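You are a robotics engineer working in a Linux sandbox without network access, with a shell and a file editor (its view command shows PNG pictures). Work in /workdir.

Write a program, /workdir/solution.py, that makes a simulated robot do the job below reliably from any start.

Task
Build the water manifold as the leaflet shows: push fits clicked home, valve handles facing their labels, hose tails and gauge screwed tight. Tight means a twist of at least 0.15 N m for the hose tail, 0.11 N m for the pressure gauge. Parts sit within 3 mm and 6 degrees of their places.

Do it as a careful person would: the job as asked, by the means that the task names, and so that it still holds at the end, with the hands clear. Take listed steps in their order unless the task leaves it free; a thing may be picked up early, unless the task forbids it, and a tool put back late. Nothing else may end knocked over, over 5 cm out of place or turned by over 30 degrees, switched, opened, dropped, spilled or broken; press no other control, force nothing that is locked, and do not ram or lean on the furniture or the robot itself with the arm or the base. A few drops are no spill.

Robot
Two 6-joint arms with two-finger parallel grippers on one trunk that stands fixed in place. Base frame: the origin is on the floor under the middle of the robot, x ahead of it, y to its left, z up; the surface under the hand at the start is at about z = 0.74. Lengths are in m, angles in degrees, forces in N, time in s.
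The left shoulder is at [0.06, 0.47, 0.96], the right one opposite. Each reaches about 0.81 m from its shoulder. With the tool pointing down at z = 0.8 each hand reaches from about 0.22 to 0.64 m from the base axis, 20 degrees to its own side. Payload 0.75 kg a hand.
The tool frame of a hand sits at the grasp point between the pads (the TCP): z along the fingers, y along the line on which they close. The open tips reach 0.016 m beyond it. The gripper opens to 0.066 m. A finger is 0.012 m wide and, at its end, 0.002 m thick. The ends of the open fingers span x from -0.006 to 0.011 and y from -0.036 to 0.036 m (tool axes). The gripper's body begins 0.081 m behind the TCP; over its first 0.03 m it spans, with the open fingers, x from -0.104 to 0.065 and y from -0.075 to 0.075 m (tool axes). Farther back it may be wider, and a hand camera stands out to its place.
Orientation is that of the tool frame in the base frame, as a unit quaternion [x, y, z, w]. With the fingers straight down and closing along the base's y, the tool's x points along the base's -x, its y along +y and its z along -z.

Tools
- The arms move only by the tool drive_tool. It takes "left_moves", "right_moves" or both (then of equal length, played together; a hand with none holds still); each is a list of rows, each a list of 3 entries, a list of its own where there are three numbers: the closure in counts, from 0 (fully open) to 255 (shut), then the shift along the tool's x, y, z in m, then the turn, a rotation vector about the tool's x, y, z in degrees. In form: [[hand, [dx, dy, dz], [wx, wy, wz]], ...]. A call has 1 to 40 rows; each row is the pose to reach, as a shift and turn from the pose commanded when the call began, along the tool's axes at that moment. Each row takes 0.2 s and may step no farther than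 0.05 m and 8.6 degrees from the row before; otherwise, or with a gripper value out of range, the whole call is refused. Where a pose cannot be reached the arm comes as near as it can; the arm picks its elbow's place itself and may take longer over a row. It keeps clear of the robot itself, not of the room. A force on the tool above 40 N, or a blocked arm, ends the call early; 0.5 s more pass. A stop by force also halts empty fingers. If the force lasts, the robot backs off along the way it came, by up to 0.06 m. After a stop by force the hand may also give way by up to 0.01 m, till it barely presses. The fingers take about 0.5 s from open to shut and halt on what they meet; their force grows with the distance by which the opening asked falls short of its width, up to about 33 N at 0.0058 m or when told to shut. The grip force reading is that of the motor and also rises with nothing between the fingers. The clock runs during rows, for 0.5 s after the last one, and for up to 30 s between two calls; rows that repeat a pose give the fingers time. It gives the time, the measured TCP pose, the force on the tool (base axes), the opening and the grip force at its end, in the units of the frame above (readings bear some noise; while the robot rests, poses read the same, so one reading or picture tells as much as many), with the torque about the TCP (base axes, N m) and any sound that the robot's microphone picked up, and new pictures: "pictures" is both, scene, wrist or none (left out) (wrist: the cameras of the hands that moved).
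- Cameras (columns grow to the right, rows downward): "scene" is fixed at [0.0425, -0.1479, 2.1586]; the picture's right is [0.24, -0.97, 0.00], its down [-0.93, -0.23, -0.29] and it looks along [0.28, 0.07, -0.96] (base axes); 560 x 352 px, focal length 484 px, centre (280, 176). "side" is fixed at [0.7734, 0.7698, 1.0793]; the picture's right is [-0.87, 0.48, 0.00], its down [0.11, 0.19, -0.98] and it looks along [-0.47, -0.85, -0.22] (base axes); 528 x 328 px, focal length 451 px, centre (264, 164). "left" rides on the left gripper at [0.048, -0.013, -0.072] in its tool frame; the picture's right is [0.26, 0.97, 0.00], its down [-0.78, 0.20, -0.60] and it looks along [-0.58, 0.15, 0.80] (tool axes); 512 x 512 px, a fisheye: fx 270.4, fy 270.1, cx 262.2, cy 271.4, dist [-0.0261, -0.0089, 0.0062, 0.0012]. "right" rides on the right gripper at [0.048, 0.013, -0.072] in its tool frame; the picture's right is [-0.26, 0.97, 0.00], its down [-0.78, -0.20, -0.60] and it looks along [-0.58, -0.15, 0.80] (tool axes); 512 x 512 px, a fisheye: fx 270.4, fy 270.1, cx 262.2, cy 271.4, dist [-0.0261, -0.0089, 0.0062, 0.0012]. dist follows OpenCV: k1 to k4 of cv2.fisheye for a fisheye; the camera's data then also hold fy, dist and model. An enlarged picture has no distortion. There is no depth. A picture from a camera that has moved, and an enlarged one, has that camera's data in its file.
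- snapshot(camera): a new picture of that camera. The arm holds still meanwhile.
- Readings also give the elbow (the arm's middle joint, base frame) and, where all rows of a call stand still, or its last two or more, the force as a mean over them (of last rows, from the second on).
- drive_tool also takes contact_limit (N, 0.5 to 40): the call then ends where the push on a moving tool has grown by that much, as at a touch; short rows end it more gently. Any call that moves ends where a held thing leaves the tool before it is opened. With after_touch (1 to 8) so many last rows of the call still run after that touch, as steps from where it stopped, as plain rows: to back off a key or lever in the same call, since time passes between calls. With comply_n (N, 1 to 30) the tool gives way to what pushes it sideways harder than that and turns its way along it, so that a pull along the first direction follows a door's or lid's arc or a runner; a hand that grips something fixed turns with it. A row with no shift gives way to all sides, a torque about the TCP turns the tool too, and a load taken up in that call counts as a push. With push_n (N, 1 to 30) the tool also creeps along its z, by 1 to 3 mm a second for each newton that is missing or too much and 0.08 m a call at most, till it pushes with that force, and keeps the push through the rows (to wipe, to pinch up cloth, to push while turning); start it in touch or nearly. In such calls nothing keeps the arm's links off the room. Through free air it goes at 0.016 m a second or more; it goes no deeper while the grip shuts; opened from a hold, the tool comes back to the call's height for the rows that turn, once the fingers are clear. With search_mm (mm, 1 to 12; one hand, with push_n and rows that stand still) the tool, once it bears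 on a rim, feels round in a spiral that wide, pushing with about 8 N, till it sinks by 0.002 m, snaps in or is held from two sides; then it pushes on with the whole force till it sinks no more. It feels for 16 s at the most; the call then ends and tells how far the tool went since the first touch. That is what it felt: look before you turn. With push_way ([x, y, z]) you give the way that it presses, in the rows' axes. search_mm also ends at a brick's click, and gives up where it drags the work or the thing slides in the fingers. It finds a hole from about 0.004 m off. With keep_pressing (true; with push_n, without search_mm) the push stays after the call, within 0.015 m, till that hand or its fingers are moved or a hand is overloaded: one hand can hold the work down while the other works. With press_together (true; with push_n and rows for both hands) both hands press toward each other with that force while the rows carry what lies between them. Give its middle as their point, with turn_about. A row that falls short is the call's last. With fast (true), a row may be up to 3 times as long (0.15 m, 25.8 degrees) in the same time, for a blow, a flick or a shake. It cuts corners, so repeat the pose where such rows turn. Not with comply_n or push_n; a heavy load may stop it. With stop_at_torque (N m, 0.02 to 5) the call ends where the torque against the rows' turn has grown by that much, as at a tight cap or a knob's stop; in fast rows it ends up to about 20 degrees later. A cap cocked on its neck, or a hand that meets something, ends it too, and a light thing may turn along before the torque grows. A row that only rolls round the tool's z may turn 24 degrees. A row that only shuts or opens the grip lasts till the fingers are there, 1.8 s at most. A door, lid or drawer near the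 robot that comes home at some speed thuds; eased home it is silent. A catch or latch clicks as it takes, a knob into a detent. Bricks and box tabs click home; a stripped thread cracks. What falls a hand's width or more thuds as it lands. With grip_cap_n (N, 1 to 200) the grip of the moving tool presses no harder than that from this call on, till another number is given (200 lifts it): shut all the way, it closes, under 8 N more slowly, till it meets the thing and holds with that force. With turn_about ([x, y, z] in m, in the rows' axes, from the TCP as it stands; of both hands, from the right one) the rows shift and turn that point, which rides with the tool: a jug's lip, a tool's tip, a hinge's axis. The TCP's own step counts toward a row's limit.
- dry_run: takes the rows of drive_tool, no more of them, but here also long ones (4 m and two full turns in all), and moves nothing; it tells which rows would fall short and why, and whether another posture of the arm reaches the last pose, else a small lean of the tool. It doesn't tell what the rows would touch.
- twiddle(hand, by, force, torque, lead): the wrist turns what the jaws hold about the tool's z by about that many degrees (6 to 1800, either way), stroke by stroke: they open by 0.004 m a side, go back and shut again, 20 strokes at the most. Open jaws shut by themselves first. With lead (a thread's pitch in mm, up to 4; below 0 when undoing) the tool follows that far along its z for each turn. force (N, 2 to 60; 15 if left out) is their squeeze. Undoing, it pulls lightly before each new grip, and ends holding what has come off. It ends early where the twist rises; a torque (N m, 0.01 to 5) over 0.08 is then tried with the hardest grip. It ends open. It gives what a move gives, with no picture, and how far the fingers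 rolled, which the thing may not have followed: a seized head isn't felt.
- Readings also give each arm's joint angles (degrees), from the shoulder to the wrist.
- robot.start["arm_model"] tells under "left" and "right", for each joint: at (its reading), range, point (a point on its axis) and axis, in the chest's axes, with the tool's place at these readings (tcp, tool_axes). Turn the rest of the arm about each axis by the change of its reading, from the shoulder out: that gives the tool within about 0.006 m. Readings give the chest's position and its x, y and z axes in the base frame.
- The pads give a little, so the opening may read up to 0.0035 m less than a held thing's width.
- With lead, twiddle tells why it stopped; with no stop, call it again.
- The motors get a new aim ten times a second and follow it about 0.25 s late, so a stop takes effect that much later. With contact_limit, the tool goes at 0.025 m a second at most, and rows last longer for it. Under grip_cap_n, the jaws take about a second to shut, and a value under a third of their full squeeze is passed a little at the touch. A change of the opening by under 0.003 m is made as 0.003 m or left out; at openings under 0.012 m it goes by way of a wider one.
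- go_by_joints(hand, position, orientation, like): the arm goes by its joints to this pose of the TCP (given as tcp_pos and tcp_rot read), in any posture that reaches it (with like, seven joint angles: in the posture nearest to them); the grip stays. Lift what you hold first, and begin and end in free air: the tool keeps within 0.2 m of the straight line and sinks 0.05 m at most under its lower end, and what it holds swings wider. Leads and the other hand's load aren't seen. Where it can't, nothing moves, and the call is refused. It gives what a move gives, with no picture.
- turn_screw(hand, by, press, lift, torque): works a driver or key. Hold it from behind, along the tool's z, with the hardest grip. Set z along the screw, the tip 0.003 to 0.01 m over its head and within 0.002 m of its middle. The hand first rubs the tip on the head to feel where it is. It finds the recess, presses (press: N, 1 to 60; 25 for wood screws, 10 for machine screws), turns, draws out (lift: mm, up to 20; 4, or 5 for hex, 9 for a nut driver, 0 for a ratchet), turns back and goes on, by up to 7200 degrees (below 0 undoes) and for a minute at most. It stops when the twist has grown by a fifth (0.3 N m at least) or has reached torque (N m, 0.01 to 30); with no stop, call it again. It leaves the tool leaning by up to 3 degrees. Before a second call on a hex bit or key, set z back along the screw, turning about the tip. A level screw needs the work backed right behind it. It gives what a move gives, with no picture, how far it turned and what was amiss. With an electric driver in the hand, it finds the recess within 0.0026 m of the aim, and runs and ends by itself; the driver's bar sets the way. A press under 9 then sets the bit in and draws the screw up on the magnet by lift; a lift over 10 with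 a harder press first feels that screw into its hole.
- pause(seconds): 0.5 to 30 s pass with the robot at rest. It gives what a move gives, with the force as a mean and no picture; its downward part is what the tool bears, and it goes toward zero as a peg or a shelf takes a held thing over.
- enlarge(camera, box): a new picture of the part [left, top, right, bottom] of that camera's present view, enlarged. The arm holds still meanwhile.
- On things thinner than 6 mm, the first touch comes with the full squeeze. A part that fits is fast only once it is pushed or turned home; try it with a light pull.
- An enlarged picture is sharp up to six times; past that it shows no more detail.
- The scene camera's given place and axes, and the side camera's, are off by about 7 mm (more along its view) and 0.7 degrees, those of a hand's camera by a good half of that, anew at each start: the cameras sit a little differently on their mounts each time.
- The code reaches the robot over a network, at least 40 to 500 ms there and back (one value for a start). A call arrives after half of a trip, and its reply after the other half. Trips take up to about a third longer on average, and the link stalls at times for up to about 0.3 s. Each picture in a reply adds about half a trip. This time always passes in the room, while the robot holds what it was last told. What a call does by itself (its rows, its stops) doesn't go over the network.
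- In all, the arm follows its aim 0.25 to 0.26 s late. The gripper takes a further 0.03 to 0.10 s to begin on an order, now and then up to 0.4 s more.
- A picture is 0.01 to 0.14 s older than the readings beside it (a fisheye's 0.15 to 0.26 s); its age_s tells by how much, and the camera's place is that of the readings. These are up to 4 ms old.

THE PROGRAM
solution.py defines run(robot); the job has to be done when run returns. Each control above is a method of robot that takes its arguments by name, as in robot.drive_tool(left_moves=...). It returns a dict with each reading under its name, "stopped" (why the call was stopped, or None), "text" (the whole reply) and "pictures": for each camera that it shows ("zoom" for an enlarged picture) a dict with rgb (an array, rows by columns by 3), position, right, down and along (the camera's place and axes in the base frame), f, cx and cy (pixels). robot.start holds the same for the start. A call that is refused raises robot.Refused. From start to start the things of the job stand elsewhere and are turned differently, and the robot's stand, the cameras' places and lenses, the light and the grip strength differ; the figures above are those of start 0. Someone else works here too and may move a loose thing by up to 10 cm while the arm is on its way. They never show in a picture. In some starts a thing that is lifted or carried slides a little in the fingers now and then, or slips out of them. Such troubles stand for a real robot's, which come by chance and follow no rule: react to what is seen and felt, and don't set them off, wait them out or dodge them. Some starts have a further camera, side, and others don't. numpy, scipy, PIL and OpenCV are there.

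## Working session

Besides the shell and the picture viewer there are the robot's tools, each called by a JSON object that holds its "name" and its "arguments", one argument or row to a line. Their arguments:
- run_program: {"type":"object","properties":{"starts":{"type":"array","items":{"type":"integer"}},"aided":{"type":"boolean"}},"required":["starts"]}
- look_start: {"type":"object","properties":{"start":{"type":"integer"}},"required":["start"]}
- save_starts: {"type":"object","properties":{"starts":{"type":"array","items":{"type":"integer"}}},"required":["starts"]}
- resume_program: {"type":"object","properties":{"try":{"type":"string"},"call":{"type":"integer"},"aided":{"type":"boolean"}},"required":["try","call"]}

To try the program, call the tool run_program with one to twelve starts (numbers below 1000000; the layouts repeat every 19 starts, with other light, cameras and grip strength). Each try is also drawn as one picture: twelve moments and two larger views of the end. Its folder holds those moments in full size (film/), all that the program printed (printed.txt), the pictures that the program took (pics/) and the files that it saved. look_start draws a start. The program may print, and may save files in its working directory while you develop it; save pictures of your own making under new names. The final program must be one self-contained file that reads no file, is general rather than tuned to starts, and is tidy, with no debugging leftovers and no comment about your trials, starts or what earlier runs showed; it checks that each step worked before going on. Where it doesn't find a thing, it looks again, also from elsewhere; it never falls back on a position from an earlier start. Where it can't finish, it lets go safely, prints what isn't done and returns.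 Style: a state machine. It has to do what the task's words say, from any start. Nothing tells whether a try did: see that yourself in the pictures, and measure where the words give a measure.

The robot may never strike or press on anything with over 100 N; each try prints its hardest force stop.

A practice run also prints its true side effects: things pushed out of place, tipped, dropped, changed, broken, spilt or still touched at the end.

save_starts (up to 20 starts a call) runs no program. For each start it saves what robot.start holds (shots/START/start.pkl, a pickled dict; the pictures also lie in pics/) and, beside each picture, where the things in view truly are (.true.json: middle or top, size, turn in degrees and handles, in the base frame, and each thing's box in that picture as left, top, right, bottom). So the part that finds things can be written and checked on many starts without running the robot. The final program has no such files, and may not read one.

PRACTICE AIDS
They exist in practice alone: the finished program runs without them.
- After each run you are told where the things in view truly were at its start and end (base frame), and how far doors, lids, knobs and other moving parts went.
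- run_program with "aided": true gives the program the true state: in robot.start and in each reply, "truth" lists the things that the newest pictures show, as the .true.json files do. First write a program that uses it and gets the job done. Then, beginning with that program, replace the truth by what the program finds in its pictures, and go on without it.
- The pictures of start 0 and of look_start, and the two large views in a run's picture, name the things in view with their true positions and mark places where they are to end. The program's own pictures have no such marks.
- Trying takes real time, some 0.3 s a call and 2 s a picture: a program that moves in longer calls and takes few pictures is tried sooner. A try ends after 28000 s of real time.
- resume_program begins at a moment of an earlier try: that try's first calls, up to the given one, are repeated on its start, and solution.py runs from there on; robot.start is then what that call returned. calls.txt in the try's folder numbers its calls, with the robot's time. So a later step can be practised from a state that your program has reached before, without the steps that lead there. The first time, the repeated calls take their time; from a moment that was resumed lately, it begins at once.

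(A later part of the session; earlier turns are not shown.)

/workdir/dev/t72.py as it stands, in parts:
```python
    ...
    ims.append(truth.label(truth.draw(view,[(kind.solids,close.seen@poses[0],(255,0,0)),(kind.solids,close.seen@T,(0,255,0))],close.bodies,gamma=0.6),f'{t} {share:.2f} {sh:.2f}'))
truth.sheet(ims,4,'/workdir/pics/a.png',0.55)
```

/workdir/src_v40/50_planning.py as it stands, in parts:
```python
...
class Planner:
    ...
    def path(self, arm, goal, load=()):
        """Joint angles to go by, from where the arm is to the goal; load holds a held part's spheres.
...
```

{"name": "run_program", "arguments": {
  "starts": [7011,7013,7016,7017,7021,7026,7029,7012,7015,7019,7023,7025]
}}

```text
start 7011: the program ran to its end; ended at 1579 s after 993 calls; force stops 0; side effects: none; picture: runs/040_start7011/film.png
truly, at the start (base frame, m): strainer washer middle [0.349, -0.437, 0.761], turned 147.0 degrees; strainer washer middle [0.567, -0.247, 0.761], turned 163.0 degrees; strainer washer middle [0.363, -0.345, 0.761], turned -136.0 degrees; short riser pipe middle [0.345, 0.218, 0.765], turned -24.0 degrees; red valve middle [0.58, 0.034, 0.768], turned -67.0 degrees; hose tail middle [0.413, 0.263, 0.767], turned 23.0 degrees; medium riser pipe middle [0.291, 0.173, 0.764], turned -38.0 degrees; blue valve middle [0.395, 0.35, 0.768], turned -115.0 degrees; hose tail middle [0.326, 0.021, 0.767], turned -51.0 degrees; long riser pipe middle [0.591, 0.174, 0.764], turned -74.0 degrees; yellow valve middle [0.358, 0.105, 0.768], turned -17.0 degrees; hose tail middle [0.31, -0.339, 0.767], turned 97.0 degrees; gauge adaptor middle [0.37, -0.223, 0.769], turned 29.0 degrees; pressure gauge middle [0.642, -0.31, 0.758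], turned 144.0 degrees; manifold pipe middle [0.465, -0.04, 0.786], turned -90.0 degrees; manifold work board middle [0.445, -0.04, 0.752], turned -90.0 degrees
truly, at the end (base frame, m): strainer washer middle [0.477, -0.083, 0.936], turned 70.0 degrees; strainer washer middle [0.477, 0.088, 0.901], turned 120.0 degrees; strainer washer middle [0.477, 0.003, 0.918], turned 85.0 degrees; short riser pipe middle [0.477, 0.088, 0.829], turned -172.0 degrees; red valve middle [0.468, 0.088, 0.87], turned -90.0 degrees; hose tail middle [0.476, 0.003, 0.934], turned 112.0 degrees; medium riser pipe middle [0.477, 0.003, 0.838], turned -151.0 degrees; blue valve middle [0.468, 0.003, 0.887], turned -90.0 degrees; hose tail middle [0.477, -0.082, 0.952], turned 119.0 degrees; long riser pipe middle [0.477, -0.082, 0.847], turned -179.0 degrees; yellow valve middle [0.468, -0.082, 0.905], turned -89.0 degrees; hose tail middle [0.476, 0.088, 0.917], turned 121.0 degrees; gauge adaptor middle [0.476, -0.167, 0.824], turned -136.0 degrees; pressure gauge middle [0.476, -0.167, 0.856], turned 152.0 degrees
hose tail on the yellow valve: tight, with a twist of about 0.20 N m
hose tail on the blue valve: tight, with a twist of about 0.20 N m
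hose tail on the red valve: tight, with a twist of about 0.20 N m
pressure gauge: tight, with a twist of about 0.23 N m
The manifold is built.

start 7013: the program ran to its end; ended at 1789 s after 992 calls; force stops 0; side effects: none; picture: runs/040_start7013/film.png
truly, at the start (base frame, m): strainer washer middle [0.593, -0.269, 0.761], turned 94.0 degrees; strainer washer middle [0.418, -0.4, 0.761], turned 114.0 degrees; strainer washer middle [0.354, -0.437, 0.761], turned 116.0 degrees; short riser pipe middle [0.564, 0.342, 0.764], turned 43.0 degrees; red valve middle [0.48, 0.325, 0.768], turned 5.0 degrees; hose tail middle [0.291, -0.122, 0.767], turned 136.0 degrees; medium riser pipe middle [0.477, 0.177, 0.788], turned 72.0 degrees; blue valve middle [0.357, 0.311, 0.768], turned 154.0 degrees; hose tail middle [0.383, -0.172, 0.767], turned -39.0 degrees; long riser pipe middle [0.361, -0.038, 0.765], turned 177.0 degrees; yellow valve middle [0.315, 0.223, 0.768], turned 5.0 degrees; hose tail middle [0.357, -0.223, 0.767], turned 119.0 degrees; gauge adaptor middle [0.392, -0.326, 0.774], turned -15.0 degrees; pressure gauge middle [0.649, -0.301, 0.758], turned -126.0 degrees; manifold pipe middle [0.465, -0.04, 0.786], turned -90.0 degrees; manifold work board middle [0.445, -0.04, 0.752], turned -90.0 degrees
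truly, at the end (base frame, m): strainer washer middle [0.476, 0.088, 0.901], turned 150.0 degrees; strainer washer middle [0.477, 0.003, 0.918], turned 51.0 degrees; strainer washer middle [0.477, -0.082, 0.936], turned 36.0 degrees; short riser pipe middle [0.477, 0.088, 0.829], turned 140.0 degrees; red valve middle [0.469, 0.088, 0.87], turned -90.0 degrees; hose tail middle [0.477, 0.003, 0.934], turned 45.0 degrees; medium riser pipe middle [0.477, 0.003, 0.838], turned 137.0 degrees; blue valve middle [0.469, 0.003, 0.887], turned -90.0 degrees; hose tail middle [0.476, -0.083, 0.952], turned 44.0 degrees; long riser pipe middle [0.477, -0.082, 0.847], turned 153.0 degrees; yellow valve middle [0.468, -0.082, 0.905], turned -89.0 degrees; hose tail middle [0.477, 0.088, 0.917], turned 136.0 degrees; gauge adaptor middle [0.477, -0.167, 0.824], turned -44.0 degrees; pressure gauge middle [0.476, -0.168, 0.856], turned 149.0 degrees
red riser: the red riser looks different from each side
hose tail on the yellow valve: tight, with a twist of about 0.20 N m
hose tail on the blue valve: tight, with a twist of about 0.18 N m
hose tail on the red valve: tight, with a twist of about 0.20 N m
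pressure gauge: tight, with a twist of about 0.26 N m
The manifold is built.

start 7016: the program ran to its end; ended at 1655 s after 1006 calls; force stops 0; side effects: none; picture: runs/040_start7016/film.png
truly, at the start (base frame, m): strainer washer middle [0.36, -0.023, 0.761], turned -58.0 degrees; strainer washer middle [0.335, -0.075, 0.761], turned -127.0 degrees; strainer washer middle [0.335, -0.261, 0.761], turned 11.0 degrees; short riser pipe middle [0.293, 0.152, 0.764], turned 22.0 degrees; red valve middle [0.324, 0.372, 0.768], turned 31.0 degrees; hose tail middle [0.321, -0.177, 0.767], turned 17.0 degrees; medium riser pipe middle [0.371, 0.068, 0.764], turned -108.0 degrees; blue valve middle [0.346, 0.276, 0.768], turned -180.0 degrees; hose tail middle [0.289, -0.033, 0.767], turned -42.0 degrees; long riser pipe middle [0.556, 0.441, 0.764], turned -4.0 degrees; yellow valve middle [0.586, 0.189, 0.768], turned -100.0 degrees; hose tail middle [0.295, 0.025, 0.767], turned -92.0 degrees; gauge adaptor middle [0.386, -0.305, 0.769], turned -87.0 degrees; pressure gauge middle [0.478, -0.228, 0.771], turned 80.0 degrees; manifold pipe middle [0.465, 0.06, 0.786], turned -90.0 degrees; manifold work board middle [0.445, 0.06, 0.752], turned -90.0 degrees
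truly, at the end (base frame, m): strainer washer middle [0.477, 0.187, 0.901], turned -41.0 degrees; strainer washer middle [0.477, 0.103, 0.918], turned -129.0 degrees; strainer washer middle [0.477, 0.018, 0.936], turned -81.0 degrees; short riser pipe middle [0.477, 0.188, 0.829], turned 68.0 degrees; red valve middle [0.469, 0.188, 0.87], turned -90.0 degrees; hose tail middle [0.477, 0.187, 0.917], turned 102.0 degrees; medium riser pipe middle [0.477, 0.103, 0.838], turned -165.0 degrees; blue valve middle [0.469, 0.103, 0.887], turned -90.0 degrees; hose tail middle [0.477, 0.103, 0.934], turned -71.0 degrees; long riser pipe middle [0.477, 0.018, 0.847], turned -166.0 degrees; yellow valve middle [0.469, 0.018, 0.905], turned -90.0 degrees; hose tail middle [0.477, 0.018, 0.952], turned 131.0 degrees; gauge adaptor middle [0.477, -0.067, 0.824], turned 124.0 degrees; pressure gauge middle [0.476, -0.067, 0.857], turned -24.0 degrees
hose tail on the yellow valve: tight, with a twist of about 0.22 N m
hose tail on the blue valve: the hose tail is not seen in the hand
hose tail on the blue valve: tight, with a twist of about 0.19 N m
hose tail on the red valve: tight, with a twist of about 0.25 N m
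pressure gauge: tight, with a twist of about 0.23 N m
The manifold is built.

start 7017: the program ran to its end; ended at 1681 s after 1119 calls; force stops 0; side effects: none; picture: runs/040_start7017/film.png
truly, at the start (base frame, m): strainer washer middle [0.446, -0.309, 0.749], turned -172.0 degrees; strainer washer middle [0.42, -0.007, 0.761], turned 112.0 degrees; strainer washer middle [0.403, -0.052, 0.761], turned -9.0 degrees; short riser pipe middle [0.45, 0.492, 0.764], turned 27.0 degrees; red valve middle [0.546, 0.508, 0.768], turned 16.0 degrees; hose tail middle [0.412, 0.313, 0.767], turned -101.0 degrees; medium riser pipe middle [0.57, 0.424, 0.765], turned -98.0 degrees; blue valve middle [0.367, 0.261, 0.768], turned 117.0 degrees; hose tail middle [0.352, 0.347, 0.767], turned -130.0 degrees; long riser pipe middle [0.634, 0.492, 0.764], turned -176.0 degrees; yellow valve middle [0.623, 0.296, 0.768], turned 48.0 degrees; hose tail middle [0.357, 0.021, 0.767], turned 121.0 degrees; gauge adaptor middle [0.607, -0.063, 0.769], turned 138.0 degrees; pressure gauge middle [0.589, -0.198, 0.77], turned 37.0 degrees; manifold pipe middle [0.515, 0.11, 0.786], turned -90.0 degrees; manifold work board middle [0.495, 0.11, 0.752], turned -90.0 degrees
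truly, at the end (base frame, m): strainer washer middle [0.526, 0.067, 0.936], turned -19.0 degrees; strainer washer middle [0.525, 0.237, 0.901], turned 100.0 degrees; strainer washer middle [0.527, 0.153, 0.918], turned -10.0 degrees; short riser pipe middle [0.526, 0.237, 0.829], turned 90.0 degrees; red valve middle [0.518, 0.237, 0.87], turned -90.0 degrees; hose tail middle [0.526, 0.152, 0.934], turned 111.0 degrees; medium riser pipe middle [0.526, 0.152, 0.838], turned 170.0 degrees; blue valve middle [0.518, 0.152, 0.887], turned -90.0 degrees; hose tail middle [0.526, 0.237, 0.917], turned 56.0 degrees; long riser pipe middle [0.526, 0.067, 0.847], turned 165.0 degrees; yellow valve middle [0.518, 0.067, 0.906], turned -90.0 degrees; hose tail middle [0.526, 0.068, 0.952], turned -167.0 degrees; gauge adaptor middle [0.526, -0.018, 0.824], turned -170.0 degrees; pressure gauge middle [0.526, -0.017, 0.857], turned 34.0 degrees
hose tail on the yellow valve: tight, with a twist of about 0.16 N m
hose tail on the blue valve: tight, with a twist of about 0.21 N m
hose tail on the red valve: tight, with a twist of about 0.20 N m
pressure gauge: tight, with a twist of about 0.25 N m
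The manifold is built.

start 7021: the program ran to its end; ended at 1734 s after 1053 calls; force stops 0; side effects: none; picture: runs/040_start7021/film.png
truly, at the start (base frame, m): strainer washer middle [0.431, -0.152, 0.761], turned -169.0 degrees; strainer washer middle [0.402, -0.203, 0.761], turned -42.0 degrees; strainer washer middle [0.41, -0.293, 0.761], turned -140.0 degrees; short riser pipe middle [0.425, 0.191, 0.765], turned 81.0 degrees; red valve middle [0.391, 0.479, 0.765], turned 83.0 degrees; hose tail middle [0.305, 0.106, 0.755], turned 172.0 degrees; medium riser pipe middle [0.507, 0.558, 0.753], turned 75.0 degrees; blue valve middle [0.345, 0.352, 0.768], turned 56.0 degrees; hose tail middle [0.326, -0.081, 0.761], turned -149.0 degrees; long riser pipe middle [0.384, 0.248, 0.765], turned 69.0 degrees; yellow valve middle [0.615, 0.176, 0.768], turned -76.0 degrees; hose tail middle [0.368, 0.194, 0.767], turned 36.0 degrees; gauge adaptor middle [0.46, -0.26, 0.774], turned -90.0 degrees; pressure gauge middle [0.503, -0.334, 0.77], turned 0.0 degrees; manifold pipe middle [0.515, 0.06, 0.786], turned -90.0 degrees; manifold work board middle [0.495, 0.06, 0.752], turned -90.0 degrees
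truly, at the end (base frame, m): strainer washer middle [0.525, 0.187, 0.901], turned -33.0 degrees; strainer washer middle [0.526, 0.018, 0.936], turned 17.0 degrees; strainer washer middle [0.527, 0.103, 0.918], turned 145.0 degrees; short riser pipe middle [0.526, 0.188, 0.829], turned -174.0 degrees; red valve middle [0.518, 0.188, 0.87], turned -90.0 degrees; hose tail middle [0.526, 0.188, 0.917], turned 46.0 degrees; medium riser pipe middle [0.526, 0.103, 0.838], turned 109.0 degrees; blue valve middle [0.518, 0.103, 0.887], turned -90.0 degrees; hose tail middle [0.526, 0.018, 0.952], turned 167.0 degrees; long riser pipe middle [0.526, 0.018, 0.847], turned 136.0 degrees; yellow valve middle [0.518, 0.018, 0.905], turned -91.0 degrees; hose tail middle [0.526, 0.103, 0.934], turned 86.0 degrees; gauge adaptor middle [0.526, -0.067, 0.824], turned -90.0 degrees; pressure gauge middle [0.525, -0.067, 0.857], turned -155.0 degrees
blue riser: the blue riser is not where it was seen
strainer washer on the red valve: it does not sit in its place
hose tail on the yellow valve: tight, with a twist of about 0.18 N m
hose tail on the blue valve: tight, with a twist of about 0.26 N m
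hose tail on the red valve: tight, with a twist of about 0.24 N m
pressure gauge: tight, with a twist of about 0.20 N m
The manifold is built.

start 7026: the program ran to its end; ended at 1957 s after 1172 calls; force stops 0; side effects: none; picture: runs/040_start7026/film.png
truly, at the start (base frame, m): strainer washer middle [0.361, -0.12, 0.761], turned 179.0 degrees; strainer washer middle [0.364, -0.176, 0.761], turned 30.0 degrees; strainer washer middle [0.449, -0.21, 0.762], turned -8.0 degrees; short riser pipe middle [0.368, 0.338, 0.765], turned -142.0 degrees; red valve middle [0.611, 0.375, 0.768], turned 140.0 degrees; hose tail middle [0.343, 0.008, 0.767], turned -159.0 degrees; medium riser pipe middle [0.407, 0.186, 0.765], turned 165.0 degrees; blue valve middle [0.318, 0.163, 0.765], turned -173.0 degrees; hose tail middle [0.625, 0.114, 0.767], turned -28.0 degrees; long riser pipe middle [0.627, 0.18, 0.764], turned 65.0 degrees; yellow valve middle [0.438, 0.41, 0.767], turned 127.0 degrees; hose tail middle [0.389, -0.303, 0.767], turned 74.0 degrees; gauge adaptor middle [0.46, -0.31, 0.774], turned -90.0 degrees; pressure gauge middle [0.481, -0.374, 0.77], turned 59.0 degrees; manifold pipe middle [0.515, 0.01, 0.786], turned -90.0 degrees; manifold work board middle [0.495, 0.01, 0.752], turned -90.0 degrees
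truly, at the end (base frame, m): strainer washer middle [0.526, 0.137, 0.901], turned 174.0 degrees; strainer washer middle [0.527, 0.052, 0.918], turned 30.0 degrees; strainer washer middle [0.527, -0.033, 0.936], turned -64.0 degrees; short riser pipe middle [0.527, 0.137, 0.829], turned 139.0 degrees; red valve middle [0.518, 0.137, 0.871], turned -90.0 degrees; hose tail middle [0.526, -0.033, 0.952], turned -147.0 degrees; medium riser pipe middle [0.527, 0.052, 0.838], turned 177.0 degrees; blue valve middle [0.518, 0.052, 0.887], turned -91.0 degrees; hose tail middle [0.526, 0.137, 0.917], turned -114.0 degrees; long riser pipe middle [0.527, -0.033, 0.847], turned 154.0 degrees; yellow valve middle [0.518, -0.033, 0.905], turned -91.0 degrees; hose tail middle [0.526, 0.052, 0.934], turned 105.0 degrees; gauge adaptor middle [0.526, -0.118, 0.824], turned -100.0 degrees; pressure gauge middle [0.525, -0.118, 0.857], turned 43.0 degrees
hose tail on the yellow valve: tight, with a twist of about 0.19 N m
hose tail on the blue valve: tight, with a twist of about 0.22 N m
hose tail on the red valve: tight, with a twist of about 0.23 N m
pressure gauge: tight, with a twist of about 0.24 N m
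The manifold is built.

start 7029: the program ran to its end; ended at 1870 s after 1263 calls; force stops 0; side effects: none; picture: runs/040_start7029/film.png
truly, at the start (base frame, m): strainer washer middle [0.367, -0.284, 0.761], turned 28.0 degrees; strainer washer middle [0.321, -0.18, 0.75], turned 136.0 degrees; strainer washer middle [0.377, -0.218, 0.761], turned 33.0 degrees; short riser pipe middle [0.62, 0.351, 0.765], turned 29.0 degrees; red valve middle [0.355, 0.348, 0.768], turned -21.0 degrees; hose tail middle [0.537, 0.379, 0.767], turned -42.0 degrees; medium riser pipe middle [0.472, 0.366, 0.765], turned 1.0 degrees; blue valve middle [0.65, 0.148, 0.768], turned -48.0 degrees; hose tail middle [0.402, 0.165, 0.767], turned -179.0 degrees; long riser pipe middle [0.336, 0.137, 0.764], turned 54.0 degrees; yellow valve middle [0.643, 0.264, 0.772], turned 33.0 degrees; hose tail middle [0.376, -0.032, 0.767], turned -45.0 degrees; gauge adaptor middle [0.388, -0.133, 0.769], turned -169.0 degrees; pressure gauge middle [0.539, -0.354, 0.77], turned -179.0 degrees; manifold pipe middle [0.515, 0.01, 0.786], turned -90.0 degrees; manifold work board middle [0.495, 0.01, 0.752], turned -90.0 degrees
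truly, at the end (base frame, m): strainer washer middle [0.527, 0.052, 0.918], turned 118.0 degrees; strainer washer middle [0.527, -0.034, 0.936], turned -9.0 degrees; strainer washer middle [0.527, 0.136, 0.901], turned 54.0 degrees; short riser pipe middle [0.527, 0.137, 0.829], turned 166.0 degrees; red valve middle [0.518, 0.137, 0.87], turned -90.0 degrees; hose tail middle [0.527, 0.137, 0.917], turned 88.0 degrees; medium riser pipe middle [0.527, 0.052, 0.838], turned 132.0 degrees; blue valve middle [0.518, 0.052, 0.887], turned -90.0 degrees; hose tail middle [0.526, 0.052, 0.934], turned 143.0 degrees; long riser pipe middle [0.527, -0.033, 0.847], turned -156.0 degrees; yellow valve middle [0.518, -0.033, 0.906], turned -93.0 degrees; hose tail middle [0.526, -0.034, 0.952], turned 172.0 degrees; gauge adaptor middle [0.527, -0.118, 0.824], turned -88.0 degrees; pressure gauge middle [0.526, -0.118, 0.856], turned 120.0 degrees
strainer washer on the red valve: the strainer washer is not where it was seen
hose tail on the yellow valve: tight, with a twist of about 0.19 N m
hose tail on the blue valve: tight, with a twist of about 0.19 N m
hose tail on the red valve: tight, with a twist of about 0.21 N m
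pressure gauge: the right arm was stopped in row 5 (right hand): the held thing left the tool; the commanded pose is now the measured one
pressure gauge: tight, with a twist of about 0.24 N m
The manifold is built.

start 7012: the program ran to its end; ended at 1800 s after 1153 calls; force stops 0; side effects: none; picture: runs/040_start7012/film.png
truly, at the start (base frame, m): strainer washer middle [0.433, -0.122, 0.761], turned 92.0 degrees; strainer washer middle [0.389, -0.156, 0.761], turned -169.0 degrees; strainer washer middle [0.467, -0.354, 0.761], turned -105.0 degrees; short riser pipe middle [0.649, 0.408, 0.764], turned 91.0 degrees; red valve middle [0.566, 0.438, 0.756], turned 80.0 degrees; hose tail middle [0.324, 0.192, 0.759], turned 127.0 degrees; medium riser pipe middle [0.616, 0.349, 0.765], turned 92.0 degrees; blue valve middle [0.653, 0.216, 0.768], turned 66.0 degrees; hose tail middle [0.621, 0.103, 0.767], turned -86.0 degrees; long riser pipe middle [0.387, 0.163, 0.765], turned -128.0 degrees; yellow valve middle [0.415, 0.366, 0.768], turned -126.0 degrees; hose tail middle [0.364, -0.011, 0.767], turned -10.0 degrees; gauge adaptor middle [0.631, -0.204, 0.769], turned -153.0 degrees; pressure gauge middle [0.554, -0.365, 0.77], turned -170.0 degrees; manifold pipe middle [0.515, 0.01, 0.786], turned -90.0 degrees; manifold work board middle [0.495, 0.01, 0.752], turned -90.0 degrees
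truly, at the end (base frame, m): strainer washer middle [0.528, 0.137, 0.901], turned 113.0 degrees; strainer washer middle [0.528, 0.052, 0.918], turned -174.0 degrees; strainer washer middle [0.527, -0.033, 0.936], turned -137.0 degrees; short riser pipe middle [0.527, 0.137, 0.829], turned -165.0 degrees; red valve middle [0.519, 0.137, 0.87], turned -90.0 degrees; hose tail middle [0.527, 0.052, 0.934], turned 120.0 degrees; medium riser pipe middle [0.527, 0.052, 0.838], turned -149.0 degrees; blue valve middle [0.519, 0.052, 0.888], turned -90.0 degrees; hose tail middle [0.527, 0.137, 0.917], turned 110.0 degrees; long riser pipe middle [0.527, -0.033, 0.847], turned 138.0 degrees; yellow valve middle [0.518, -0.033, 0.905], turned -89.0 degrees; hose tail middle [0.527, -0.033, 0.952], turned 115.0 degrees; gauge adaptor middle [0.526, -0.118, 0.824], turned 152.0 degrees; pressure gauge middle [0.525, -0.117, 0.857], turned 79.0 degrees
red riser: the hose tail is not seen in the hand
blue valve: something is in the way of the left hand
hose tail on the yellow valve: tight, with a twist of about 0.21 N m
hose tail on the blue valve: tight, with a twist of about 0.19 N m
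hose tail on the red valve: tight, with a twist of about 0.21 N m
pressure gauge: tight, with a twist of about 0.26 N m
The manifold is built.

start 7015: the program ran to its end; ended at 1878 s after 1232 calls; force stops 0; side effects: none; picture: runs/040_start7015/film.png
truly, at the start (base frame, m): strainer washer middle [0.466, -0.378, 0.761], turned -83.0 degrees; strainer washer middle [0.613, -0.156, 0.761], turned -31.0 degrees; strainer washer middle [0.541, -0.212, 0.762], turned 64.0 degrees; short riser pipe middle [0.512, 0.458, 0.753], turned -64.0 degrees; red valve middle [0.677, 0.3, 0.763], turned -1.0 degrees; hose tail middle [0.427, 0.117, 0.767], turned 20.0 degrees; medium riser pipe middle [0.346, 0.209, 0.765], turned 163.0 degrees; blue valve middle [0.633, 0.436, 0.756], turned 89.0 degrees; hose tail middle [0.374, -0.064, 0.767], turned -120.0 degrees; long riser pipe middle [0.402, 0.275, 0.764], turned -59.0 degrees; yellow valve middle [0.629, 0.136, 0.768], turned 82.0 degrees; hose tail middle [0.378, -0.318, 0.767], turned -5.0 degrees; gauge adaptor middle [0.413, -0.19, 0.769], turned 165.0 degrees; pressure gauge middle [0.543, -0.366, 0.772], turned -180.0 degrees; manifold pipe middle [0.515, 0.01, 0.786], turned -90.0 degrees; manifold work board middle [0.495, 0.01, 0.752], turned -90.0 degrees
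truly, at the end (base frame, m): strainer washer middle [0.528, 0.137, 0.901], turned -150.0 degrees; strainer washer middle [0.527, 0.052, 0.918], turned 12.0 degrees; strainer washer middle [0.526, -0.034, 0.936], turned -11.0 degrees; short riser pipe middle [0.528, 0.137, 0.829], turned -96.0 degrees; red valve middle [0.519, 0.137, 0.87], turned -89.0 degrees; hose tail middle [0.527, 0.051, 0.934], turned -149.0 degrees; medium riser pipe middle [0.527, 0.052, 0.838], turned -180.0 degrees; blue valve middle [0.519, 0.052, 0.887], turned -90.0 degrees; hose tail middle [0.526, -0.033, 0.952], turned 37.0 degrees; long riser pipe middle [0.527, -0.033, 0.847], turned -171.0 degrees; yellow valve middle [0.519, -0.033, 0.906], turned -93.0 degrees; hose tail middle [0.527, 0.137, 0.917], turned 118.0 degrees; gauge adaptor middle [0.527, -0.118, 0.824], turned -110.0 degrees; pressure gauge middle [0.526, -0.119, 0.857], turned -167.0 degrees
strainer washer on the blue valve: it does not sit in its place
strainer washer on the blue valve: it does not sit in its place
strainer washer on the yellow valve: the strainer washer is not seen in the hand
hose tail on the yellow valve: tight, with a twist of about 0.19 N m
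hose tail on the blue valve: tight, with a twist of about 0.21 N m
hose tail on the red valve: tight, with a twist of about 0.21 N m
pressure gauge: tight, with a twist of about 0.26 N m
The manifold is built.

start 7019: the program ran to its end; ended at 950 s after 490 calls; force stops 0; side effects: none; picture: runs/040_start7019/film.png
truly, at the start (base frame, m): strainer washer middle [0.572, -0.154, 0.761], turned -112.0 degrees; strainer washer middle [0.29, -0.2, 0.761], turned 153.0 degrees; strainer washer middle [0.271, -0.12, 0.75], turned -146.0 degrees; short riser pipe middle [0.605, 0.258, 0.764], turned -32.0 degrees; red valve middle [0.328, 0.19, 0.768], turned 10.0 degrees; hose tail middle [0.288, 0.06, 0.767], turned -101.0 degrees; medium riser pipe middle [0.577, 0.093, 0.765], turned -47.0 degrees; blue valve middle [0.318, 0.319, 0.768], turned -22.0 degrees; hose tail middle [0.29, -0.038, 0.767], turned 169.0 degrees; long riser pipe middle [0.632, 0.176, 0.76], turned -149.0 degrees; yellow valve middle [0.473, 0.422, 0.761], turned 102.0 degrees; hose tail middle [0.358, -0.288, 0.767], turned 44.0 degrees; gauge adaptor middle [0.358, -0.193, 0.769], turned 105.0 degrees; pressure gauge middle [0.573, -0.305, 0.77], turned 109.0 degrees; manifold pipe middle [0.465, 0.01, 0.786], turned -90.0 degrees; manifold work board middle [0.445, 0.01, 0.752], turned -90.0 degrees
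truly, at the end (base frame, m): strainer washer middle [0.572, -0.154, 0.761], turned -112.0 degrees; strainer washer middle [0.29, -0.2, 0.761], turned 153.0 degrees; strainer washer middle [0.271, -0.12, 0.75], turned -146.0 degrees; short riser pipe middle [0.623, 0.175, 0.758], turned -153.0 degrees; red valve middle [0.328, 0.19, 0.768], turned 10.0 degrees; hose tail middle [0.288, 0.06, 0.767], turned -101.0 degrees; medium riser pipe middle [0.477, 0.053, 0.838], turned -179.0 degrees; blue valve middle [0.318, 0.319, 0.768], turned -22.0 degrees; hose tail middle [0.29, -0.038, 0.767], turned 169.0 degrees; long riser pipe middle [0.645, 0.165, 0.752], turned 156.0 degrees; yellow valve middle [0.473, 0.422, 0.761], turned 102.0 degrees; hose tail middle [0.358, -0.288, 0.767], turned 44.0 degrees; gauge adaptor middle [0.477, -0.117, 0.824], turned 135.0 degrees; pressure gauge middle [0.573, -0.305, 0.77], turned 109.0 degrees
red riser: the left arm was stopped in row 5 (left hand): the held thing left the tool; the commanded pose is now the measured one
yellow riser: there is no way to take it
yellow riser: there is no way to take it
yellow riser: there is no way to take it
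yellow riser: there is no way to take it
yellow riser: there is no way to take it
yellow riser: there is no way to take it
yellow riser: there is no way to take it
yellow riser: there is no way to take it
yellow riser: there is no way to take it
yellow riser: there is no way to take it
yellow riser: there is no way to take it
yellow riser: there is no way to take it
Not done: red riser, yellow riser, red valve, blue valve, yellow valve, strainer washer on the red valve, strainer washer on the blue valve, strainer washer on the yellow valve, hose tail on the yellow valve, hose tail on the blue valve, hose tail on the red valve, pressure gauge

start 7023: the program ran to its end; ended at 1862 s after 1256 calls; force stops 0; side effects: none; picture: runs/040_start7023/film.png
truly, at the start (base frame, m): strainer washer middle [0.347, -0.22, 0.761], turned -10.0 degrees; strainer washer middle [0.363, -0.41, 0.761], turned 9.0 degrees; strainer washer middle [0.363, -0.164, 0.761], turned -48.0 degrees; short riser pipe middle [0.39, 0.099, 0.765], turned -123.0 degrees; red valve middle [0.612, 0.247, 0.768], turned 49.0 degrees; hose tail middle [0.329, 0.22, 0.761], turned 140.0 degrees; medium riser pipe middle [0.384, 0.276, 0.765], turned 46.0 degrees; blue valve middle [0.634, 0.037, 0.768], turned -160.0 degrees; hose tail middle [0.307, -0.103, 0.755], turned -153.0 degrees; long riser pipe middle [0.575, 0.369, 0.753], turned -121.0 degrees; yellow valve middle [0.314, 0.101, 0.761], turned -176.0 degrees; hose tail middle [0.345, -0.269, 0.767], turned 151.0 degrees; gauge adaptor middle [0.644, -0.305, 0.769], turned -93.0 degrees; pressure gauge middle [0.649, -0.352, 0.77], turned 94.0 degrees; manifold pipe middle [0.515, -0.09, 0.786], turned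 -90.0 degrees; manifold work board middle [0.495, -0.09, 0.752], turned -90.0 degrees
truly, at the end (base frame, m): strainer washer middle [0.526, -0.048, 0.918], turned 30.0 degrees; strainer washer middle [0.529, -0.133, 0.936], turned -58.0 degrees; strainer washer middle [0.527, 0.038, 0.901], turned 24.0 degrees; short riser pipe middle [0.527, 0.037, 0.829], turned 167.0 degrees; red valve middle [0.519, 0.037, 0.87], turned -91.0 degrees; hose tail middle [0.527, 0.037, 0.917], turned 144.0 degrees; medium riser pipe middle [0.527, -0.048, 0.838], turned 177.0 degrees; blue valve middle [0.519, -0.048, 0.887], turned -91.0 degrees; hose tail middle [0.527, -0.048, 0.934], turned 174.0 degrees; long riser pipe middle [0.527, -0.133, 0.847], turned -113.0 degrees; yellow valve middle [0.519, -0.133, 0.905], turned -88.0 degrees; hose tail middle [0.527, -0.133, 0.952], turned 131.0 degrees; gauge adaptor middle [0.527, -0.218, 0.824], turned 137.0 degrees; pressure gauge middle [0.526, -0.218, 0.857], turned -160.0 degrees
hose tail on the yellow valve: tight, with a twist of about 0.20 N m
hose tail on the blue valve: tight, with a twist of about 0.24 N m
hose tail on the red valve: tight, with a twist of about 0.19 N m
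pressure gauge: tight, with a twist of about 0.26 N m
The manifold is built.

start 7025: the program ran to its end; ended at 2043 s after 1162 calls; force stops 0; side effects: none; picture: runs/040_start7025/film.png
truly, at the start (base frame, m): strainer washer middle [0.413, -0.17, 0.761], turned -146.0 degrees; strainer washer middle [0.349, -0.124, 0.761], turned -4.0 degrees; strainer washer middle [0.334, -0.188, 0.761], turned 63.0 degrees; short riser pipe middle [0.621, 0.21, 0.764], turned -41.0 degrees; red valve middle [0.605, 0.334, 0.768], turned 106.0 degrees; hose tail middle [0.661, 0.089, 0.761], turned 38.0 degrees; medium riser pipe middle [0.436, 0.177, 0.765], turned 12.0 degrees; blue valve middle [0.344, 0.324, 0.768], turned -54.0 degrees; hose tail middle [0.326, 0.255, 0.759], turned 171.0 degrees; long riser pipe middle [0.44, 0.402, 0.764], turned 32.0 degrees; yellow valve middle [0.517, 0.362, 0.768], turned 95.0 degrees; hose tail middle [0.388, -0.272, 0.767], turned -84.0 degrees; gauge adaptor middle [0.398, -0.445, 0.757], turned 44.0 degrees; pressure gauge middle [0.522, -0.385, 0.77], turned -76.0 degrees; manifold pipe middle [0.515, 0.01, 0.786], turned -90.0 degrees; manifold work board middle [0.495, 0.01, 0.752], turned -90.0 degrees
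truly, at the end (base frame, m): strainer washer middle [0.526, 0.052, 0.918], turned -60.0 degrees; strainer washer middle [0.527, 0.137, 0.901], turned -12.0 degrees; strainer washer middle [0.526, -0.033, 0.936], turned 116.0 degrees; short riser pipe middle [0.527, 0.138, 0.829], turned 174.0 degrees; red valve middle [0.518, 0.138, 0.87], turned -91.0 degrees; hose tail middle [0.526, -0.033, 0.952], turned 137.0 degrees; medium riser pipe middle [0.527, 0.053, 0.838], turned 129.0 degrees; blue valve middle [0.518, 0.053, 0.887], turned -90.0 degrees; hose tail middle [0.526, 0.053, 0.934], turned 147.0 degrees; long riser pipe middle [0.527, -0.032, 0.847], turned 118.0 degrees; yellow valve middle [0.518, -0.033, 0.906], turned -89.0 degrees; hose tail middle [0.527, 0.137, 0.917], turned 94.0 degrees; gauge adaptor middle [0.526, -0.117, 0.824], turned -34.0 degrees; pressure gauge middle [0.525, -0.117, 0.857], turned -40.0 degrees
hose tail on the yellow valve: tight, with a twist of about 0.19 N m
hose tail on the blue valve: tight, with a twist of about 0.17 N m
hose tail on the red valve: tight, with a twist of about 0.19 N m
pressure gauge: the right arm was stopped in row 5 (right hand): the held thing left the tool; the commanded pose is now the measured one
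pressure gauge: tight, with a twist of about 0.22 N m
The manifold is built.
```

View /workdir/runs/040_start7019/film.png

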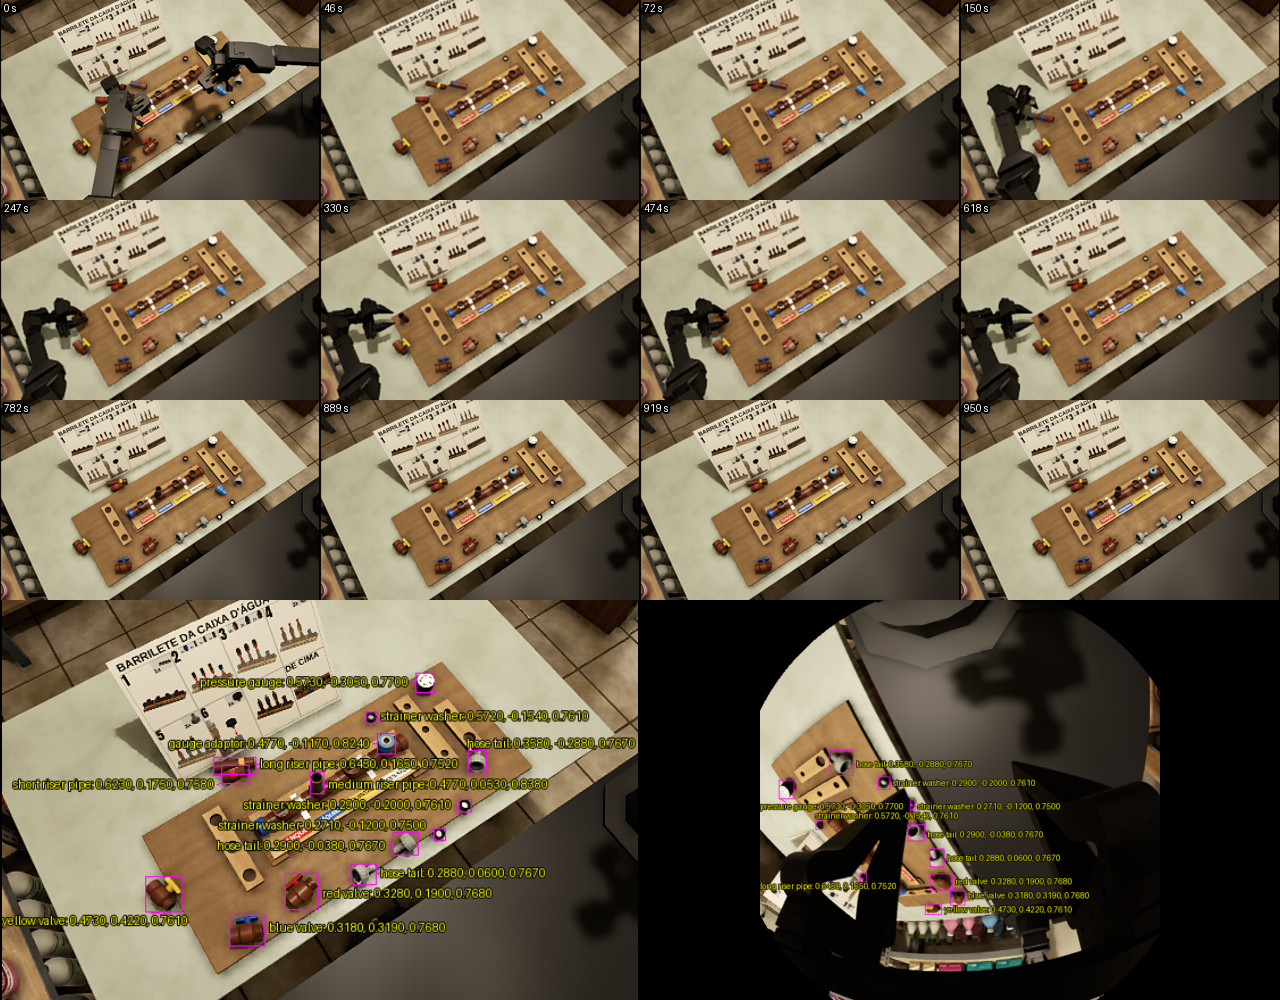

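```bash
cd /workdir; ls runs/040_start7019 runs/040_start7019/film; ls runs/040_start7019/pics/*.png | wc -l; awk '{print $1,$2,$4}' runs/040_start7019/calls.txt | tr '\n' ';' | cut -c1-9000
```

```text
runs/040_start7019:
calls.txt
film
film.png
pics
printed.txt
solution.py

runs/040_start7019/film:
00_0s.png
01_46s.png
02_72s.png
03_150s.png
04_247s.png
05_330s.png
06_474s.png
07_618s.png
08_782s.png
09_889s.png
10_919s.png
11_950s.png
270
1 2.6 go_by_joints;2 4.8 go_by_joints;3 5.0 snapshot;4 5.4 enlarge;5 5.7 enlarge;6 6.1 enlarge;7 6.4 enlarge;8 6.7 enlarge;9 7.0 enlarge;10 7.3 enlarge;11 19.4 go_by_joints;12 20.6 drive_tool;13 23.0 go_by_joints;14 24.1 drive_tool;15 27.5 go_by_joints;16 28.6 drive_tool;17 31.0 go_by_joints;18 32.9 go_by_joints;19 34.0 drive_tool;20 36.4 go_by_joints;21 37.5 drive_tool;22 40.9 go_by_joints;23 42.0 drive_tool;24 46.4 go_by_joints;25 48.5 go_by_joints;26 50.2 go_by_joints;27 51.5 drive_tool;28 51.9 enlarge;29 53.6 drive_tool;30 55.8 drive_tool;31 56.7 drive_tool;32 57.6 drive_tool;33 58.9 drive_tool;34 60.9 drive_tool;35 61.2 enlarge;36 66.0 drive_tool;37 67.5 drive_tool;38 68.9 drive_tool;39 71.7 go_by_joints;40 71.8 snapshot;41 72.3 enlarge;42 72.7 enlarge;43 73.0 enlarge;44 73.3 enlarge;45 73.6 enlarge;46 74.0 enlarge;47 74.3 enlarge;48 107.2 go_by_joints;49 108.9 drive_tool;50 109.3 enlarge;51 110.9 drive_tool;52 113.1 drive_tool;53 114.0 drive_tool;54 114.9 drive_tool;55 116.3 drive_tool;56 118.2 drive_tool;57 118.5 enlarge;58 122.2 drive_tool;59 123.7 drive_tool;60 124.1 enlarge;61 125.6 drive_tool;62 126.5 drive_tool;63 127.4 drive_tool;64 129.5 drive_tool;65 131.5 drive_tool;66 131.8 enlarge;67 150.1 go_by_joints;68 151.2 drive_tool;69 151.6 enlarge;70 153.3 drive_tool;71 155.2 drive_tool;72 156.6 drive_tool;73 158.3 drive_tool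;74 158.7 enlarge;75 165.9 drive_tool;76 167.5 drive_tool;77 167.8 enlarge;78 169.5 drive_tool;79 170.8 drive_tool;80 172.8 drive_tool;81 173.2 enlarge;82 194.6 go_by_joints;83 195.7 drive_tool;84 196.1 enlarge;85 198.1 drive_tool;86 200.8 drive_tool;87 201.7 drive_tool;88 202.6 drive_tool;89 203.9 drive_tool;90 205.8 drive_tool;91 206.2 enlarge;92 207.5 drive_tool;93 209.0 drive_tool;94 209.4 enlarge;95 211.2 drive_tool;96 212.5 drive_tool;97 214.4 drive_tool;98 214.8 enlarge;99 234.3 go_by_joints;100 235.4 drive_tool;101 235.8 enlarge;102 237.6 drive_tool;103 239.7 drive_tool;104 240.6 drive_tool;105 241.9 drive_tool;106 243.7 drive_tool;107 244.1 enlarge;108 245.3 drive_tool;109 246.8 drive_tool;110 247.2 enlarge;111 248.7 drive_tool;112 249.6 drive_tool;113 250.5 drive_tool;114 251.9 drive_tool;115 253.8 drive_tool;116 254.2 enlarge;117 271.9 go_by_joints;118 273.1 drive_tool;119 273.5 enlarge;120 275.3 drive_tool;121 277.9 drive_tool;122 279.3 drive_tool;123 281.2 drive_tool;124 281.6 enlarge;125 282.8 drive_tool;126 284.3 drive_tool;127 284.7 enlarge;128 286.4 drive_tool;129 287.3 drive_tool;130 288.2 drive_tool;131 289.9 drive_tool;132 291.9 drive_tool;133 292.3 enlarge;134 312.6 go_by_joints;135 313.7 drive_tool;136 314.1 enlarge;137 315.9 drive_tool;138 318.0 drive_tool;139 319.4 drive_tool;140 321.1 drive_tool;141 321.4 enlarge;142 322.6 drive_tool;143 324.1 drive_tool;144 324.5 enlarge;145 326.0 drive_tool;146 327.8 drive_tool;147 329.7 drive_tool;148 330.1 enlarge;149 348.1 go_by_joints;150 349.2 drive_tool;151 349.6 enlarge;152 351.5 drive_tool;153 353.5 drive_tool;154 354.4 drive_tool;155 355.7 drive_tool;156 357.6 drive_tool;157 358.0 enlarge;158 359.2 drive_tool;159 360.7 drive_tool;160 361.1 enlarge;161 362.6 drive_tool;162 364.3 drive_tool;163 366.2 drive_tool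;164 366.6 enlarge;165 385.9 go_by_joints;166 387.0 drive_tool;167 387.5 enlarge;168 389.4 drive_tool;169 391.5 drive_tool;170 392.9 drive_tool;171 394.6 drive_tool;172 395.0 enlarge;173 396.2 drive_tool;174 397.7 drive_tool;175 398.1 enlarge;176 399.8 drive_tool;177 400.8 drive_tool;178 401.7 drive_tool;179 402.8 drive_tool;180 404.7 drive_tool;181 405.1 enlarge;182 426.5 go_by_joints;183 427.6 drive_tool;184 428.0 enlarge;185 429.9 drive_tool;186 432.4 drive_tool;187 433.3 drive_tool;188 434.4 drive_tool;189 436.2 drive_tool;190 438.1 drive_tool;191 438.5 enlarge;192 439.7 drive_tool;193 441.2 drive_tool;194 441.6 enlarge;195 443.1 drive_tool;196 444.0 drive_tool;197 444.9 drive_tool;198 446.7 drive_tool;199 448.6 drive_tool;200 449.0 enlarge;201 468.1 go_by_joints;202 469.2 drive_tool;203 469.6 enlarge;204 471.5 drive_tool;205 474.2 drive_tool;206 475.6 drive_tool;207 477.3 drive_tool;208 477.7 enlarge;209 478.9 drive_tool;210 480.5 drive_tool;211 480.8 enlarge;212 482.4 drive_tool;213 483.7 drive_tool;214 485.6 drive_tool;215 486.0 enlarge;216 503.5 go_by_joints;217 504.6 drive_tool;218 505.0 enlarge;219 506.8 drive_tool;220 508.8 drive_tool;221 509.7 drive_tool;222 510.6 drive_tool;223 511.9 drive_tool;224 513.7 drive_tool;225 514.1 enlarge;226 515.3 drive_tool;227 516.8 drive_tool;228 517.2 enlarge;229 518.8 drive_tool;230 520.1 drive_tool;231 522.0 drive_tool;232 522.5 enlarge;233 542.1 go_by_joints;234 543.2 drive_tool;235 543.5 enlarge;236 545.5 drive_tool;237 547.4 drive_tool;238 548.3 drive_tool;239 549.3 drive_tool;240 550.6 drive_tool;241 552.3 drive_tool;242 552.7 enlarge;243 553.9 drive_tool;244 555.4 drive_tool;245 555.8 enlarge;246 557.5 drive_tool;247 558.5 drive_tool;248 559.5 drive_tool;249 560.8 drive_tool;250 562.7 drive_tool;251 563.1 enlarge;252 580.2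 go_by_joints;253 581.4 drive_tool;254 581.8 enlarge;255 583.5 drive_tool;256 585.4 drive_tool;257 586.3 drive_tool;258 587.4 drive_tool;259 588.7 drive_tool;260 590.4 drive_tool;261 590.8 enlarge;262 592.0 drive_tool;263 593.5 drive_tool;264 593.9 enlarge;265 595.6 drive_tool;266 596.5 drive_tool;267 597.4 drive_tool;268 598.7 drive_tool;269 600.6 drive_tool;270 601.0 enlarge;271 617.6 go_by_joints;272 618.7 drive_tool;273 619.1 enlarge;274 620.8 drive_tool;275 622.8 drive_tool;276 623.7 drive_tool;277 624.6 drive_tool;278 625.9 drive_tool;279 627.6 drive_tool;280 628.0 enlarge;281 629.2 drive_tool;282 630.8 drive_tool;283 631.1 enlarge;284 632.8 drive_tool;285 633.7 drive_tool;286 634.7 drive_tool;287 636.4 drive_tool;288 638.3 drive_tool;289 638.7 enlarge;290 655.1 go_by_joints;291 656.2 drive_tool;292 656.6 enlarge;293 658.4 drive_tool;294 661.0 drive_tool;295 662.4 drive_tool;296 664.1 drive_tool;297 664.5 enlarge;298 665.6 drive_tool;299 667.1 drive_tool;300 667.5 enlarge;301 669.2 drive_tool;302 670.1 drive_tool;303 671.8 drive_tool;304 673.8 drive_tool;305 674.2 enlarge;306 676.1 go_by_joints;307 677.2 drive_tool;308 677.6 enlarge;309 679.3 drive_tool;310 681.8 drive_tool;311 682.7 drive_tool;312 683.6 drive_tool;313 685.0 drive_tool;314 686.7 drive_tool;315 687.1 enlarge;316 690.1 drive_tool;317 691.8 drive_tool;318 693.3 drive_tool;319 693.7 enlarge;320 694.1 enlarge;321 695.4 drive_tool;322 696.4 drive_tool;323 697.3 drive_tool;324 698.2 drive_tool;325 699.5 drive_tool;326 700.6 drive_tool;327 701.8 drive_tool;328 702.9 drive_tool;329 704.0 drive_tool;330 704.9 drive_tool;331 707.0 drive_tool;332 708.1 drive_tool;333 709.6 drive_tool;334 710.0 enlarge;335 710.4 enlarge;336 711.8 drive_tool;337 712.8 drive_tool;338 713.7 drive_tool;339 715.2 drive_tool;340 716.4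 drive_tool;341 717.5 drive_tool;342 718.6 drive_tool;343 719.7 drive_tool;344 720.7 drive_tool;345 722.8 drive_tool;346 723.9 drive_tool;347 725.2 drive_tool;348 725.5 enlarge;349 725.9 enlarge;350 727.3 drive_tool;351 728.2 drive_tool;352 729.1 drive_tool;353 730.4 drive_tool;354 731.6 drive_tool;355 732.7 drive_tool;356 733.8 drive_tool;357 734.9 drive_tool;358 735.9 drive_tool;359 737.0 drive_tool;360 738.9 drive_tool;361 739.3 enlarge;362 751.3 drive_tool;363 752.5 go_by_joints;364 754.8 go_by_joints;365 755.0 snapshot;366 755.4 enlarge;367 755.7 enlarge;368 756.1 enlarge;369 756.4 enlarge;370 756.8 enlarge;371 757.2 enlarge;372 757.5 enlarge;373 768.9 snapshot;374 769.4 enlarge;375 769.7 enlarge;376 770.0 enlarge;377 770.3 enlarge;378 770.6 enlarge;379 770.9 enlarge;380 771.3 enlarge;381 782.1 snapshot;382 782.5 enlarge;383 782.9 enlarge;384 783.2 enlarge;385 783.5 enlarge;386 783.8 enlarge;387 784.1 enlarge;388 784.5 enlarge;389 789.8 go_by_joints;390 791.1 drive_tool;391 791.5 enlarge;392 793.0 drive_tool;393 795.2 drive_tool;394 796.1 drive_tool;395 797.0 drive_tool;396 798.3 drive_tool;397 800.1 drive_tool;398 800.4 enlarge;399 804.8 drive_tool;400 806.1 drive_tool;401 807.7 drive_tool;402 808.0 enlarge;403 808.5 enlarge;404 809.6 drive_tool;405 810.5 drive_tool;406 811.4 drive_tool;407 812.4 drive_tool;408 813.7 drive_tool;409 814.8 drive_tool;410 815.9 drive_tool;411 817.1 drive_tool;412 818.2 drive_tool;413 819.1 drive_tool;414 820.4 drive_tool;415 822.3 drive_tool;416 822.7 enlarge;417 832.4 drive_tool;418 835.2 go_by_joints;419 835.4 snapshot;420 835.8 enlarge;421 836.1 enlarge;422 836.4 enlarge;423 836.7 enlarge;424 837.0 enlarge;425 837.4 enlarge;426 837.7 enlarge;427 848.7 snapshot;428 849.1 enlarge;429 849.4 enlarge;430 849.8 enlarge;431 850.1 enlarge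;432 850.4 enlarge;433 850.7 enlarge;434 851.0 enlarge;435 861.8 snapshot;436 862.2 enlarge;437 862.6 enlarge;438 862.9 enlarge;439 863.2 enlarge;440 863.5 enlarge;441 863.8 enlarge;442 864.1 enlarge;443 875.1 snapshot;444 875.6 enlarge;445 875.9 enlarge;446 876.3 enlarge;447 876.6 enlarge;448 876.9 enlarge;449 877.2 enlarge;450 877.6 enlarge;451 889.4 snapshot;452 889.8 enlarge;453 890.1 enlarge;454 890.4 enlarge;455 890.8 e
```

```bash
cd /workdir; ls runs/040_start7019/pics/*.png | sed 's|.*/||' | head -40 | tr '\n' ' '; python - <<'EOF'
import cv2,numpy as np,glob,os
d='/workdir/runs/040_start7019/pics/'
fs=sorted(glob.glob(d+'*.png'),key=lambda f:int(os.path.basename(f).split('_')[0]))
sel=[f for f in fs if 3<=int(os.path.basename(f).split('_')[0])<=47 and ('zoom' in f)]
ims=[]
for f in sel:
    im=cv2.imread(f); im=cv2.resize(im,(400,int(400*im.shape[0]/im.shape[1]))); im=np.pad(im,((0,400-im.shape[0]),(0,0),(0,0))); cv2.putText(im,os.path.basename(f),(4,20),0,0.7,(0,255,255),2); ims.append(im)
while len(ims)%4: ims.append(ims[0]*0)
cv2.imwrite('/workdir/pics/a.png',np.vstack([np.hstack(ims[i:i+4]) for i in range(0,len(ims),4)]))
EOF
```

```text
000_left.png 000_right.png 000_scene.png 000_side.png 003_scene.png 004_zoom.png 005_zoom.png 006_zoom.png 007_zoom.png 008_zoom.png 009_zoom.png 010_zoom.png 013_left.png 015_left.png 018_left.png 022_right.png 024_right.png 027_right.png 032_left.png 034_zoom.png 041_left.png 042_zoom.png 049_scene.png 050_zoom.png 051_zoom.png 052_zoom.png 053_zoom.png 054_zoom.png 055_zoom.png 056_zoom.png 059_left.png 060_zoom.png 067_left.png 068_zoom.png 071_left.png 072_zoom.png 078_left.png 079_zoom.png 082_left.png 083_zoom.png 
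```

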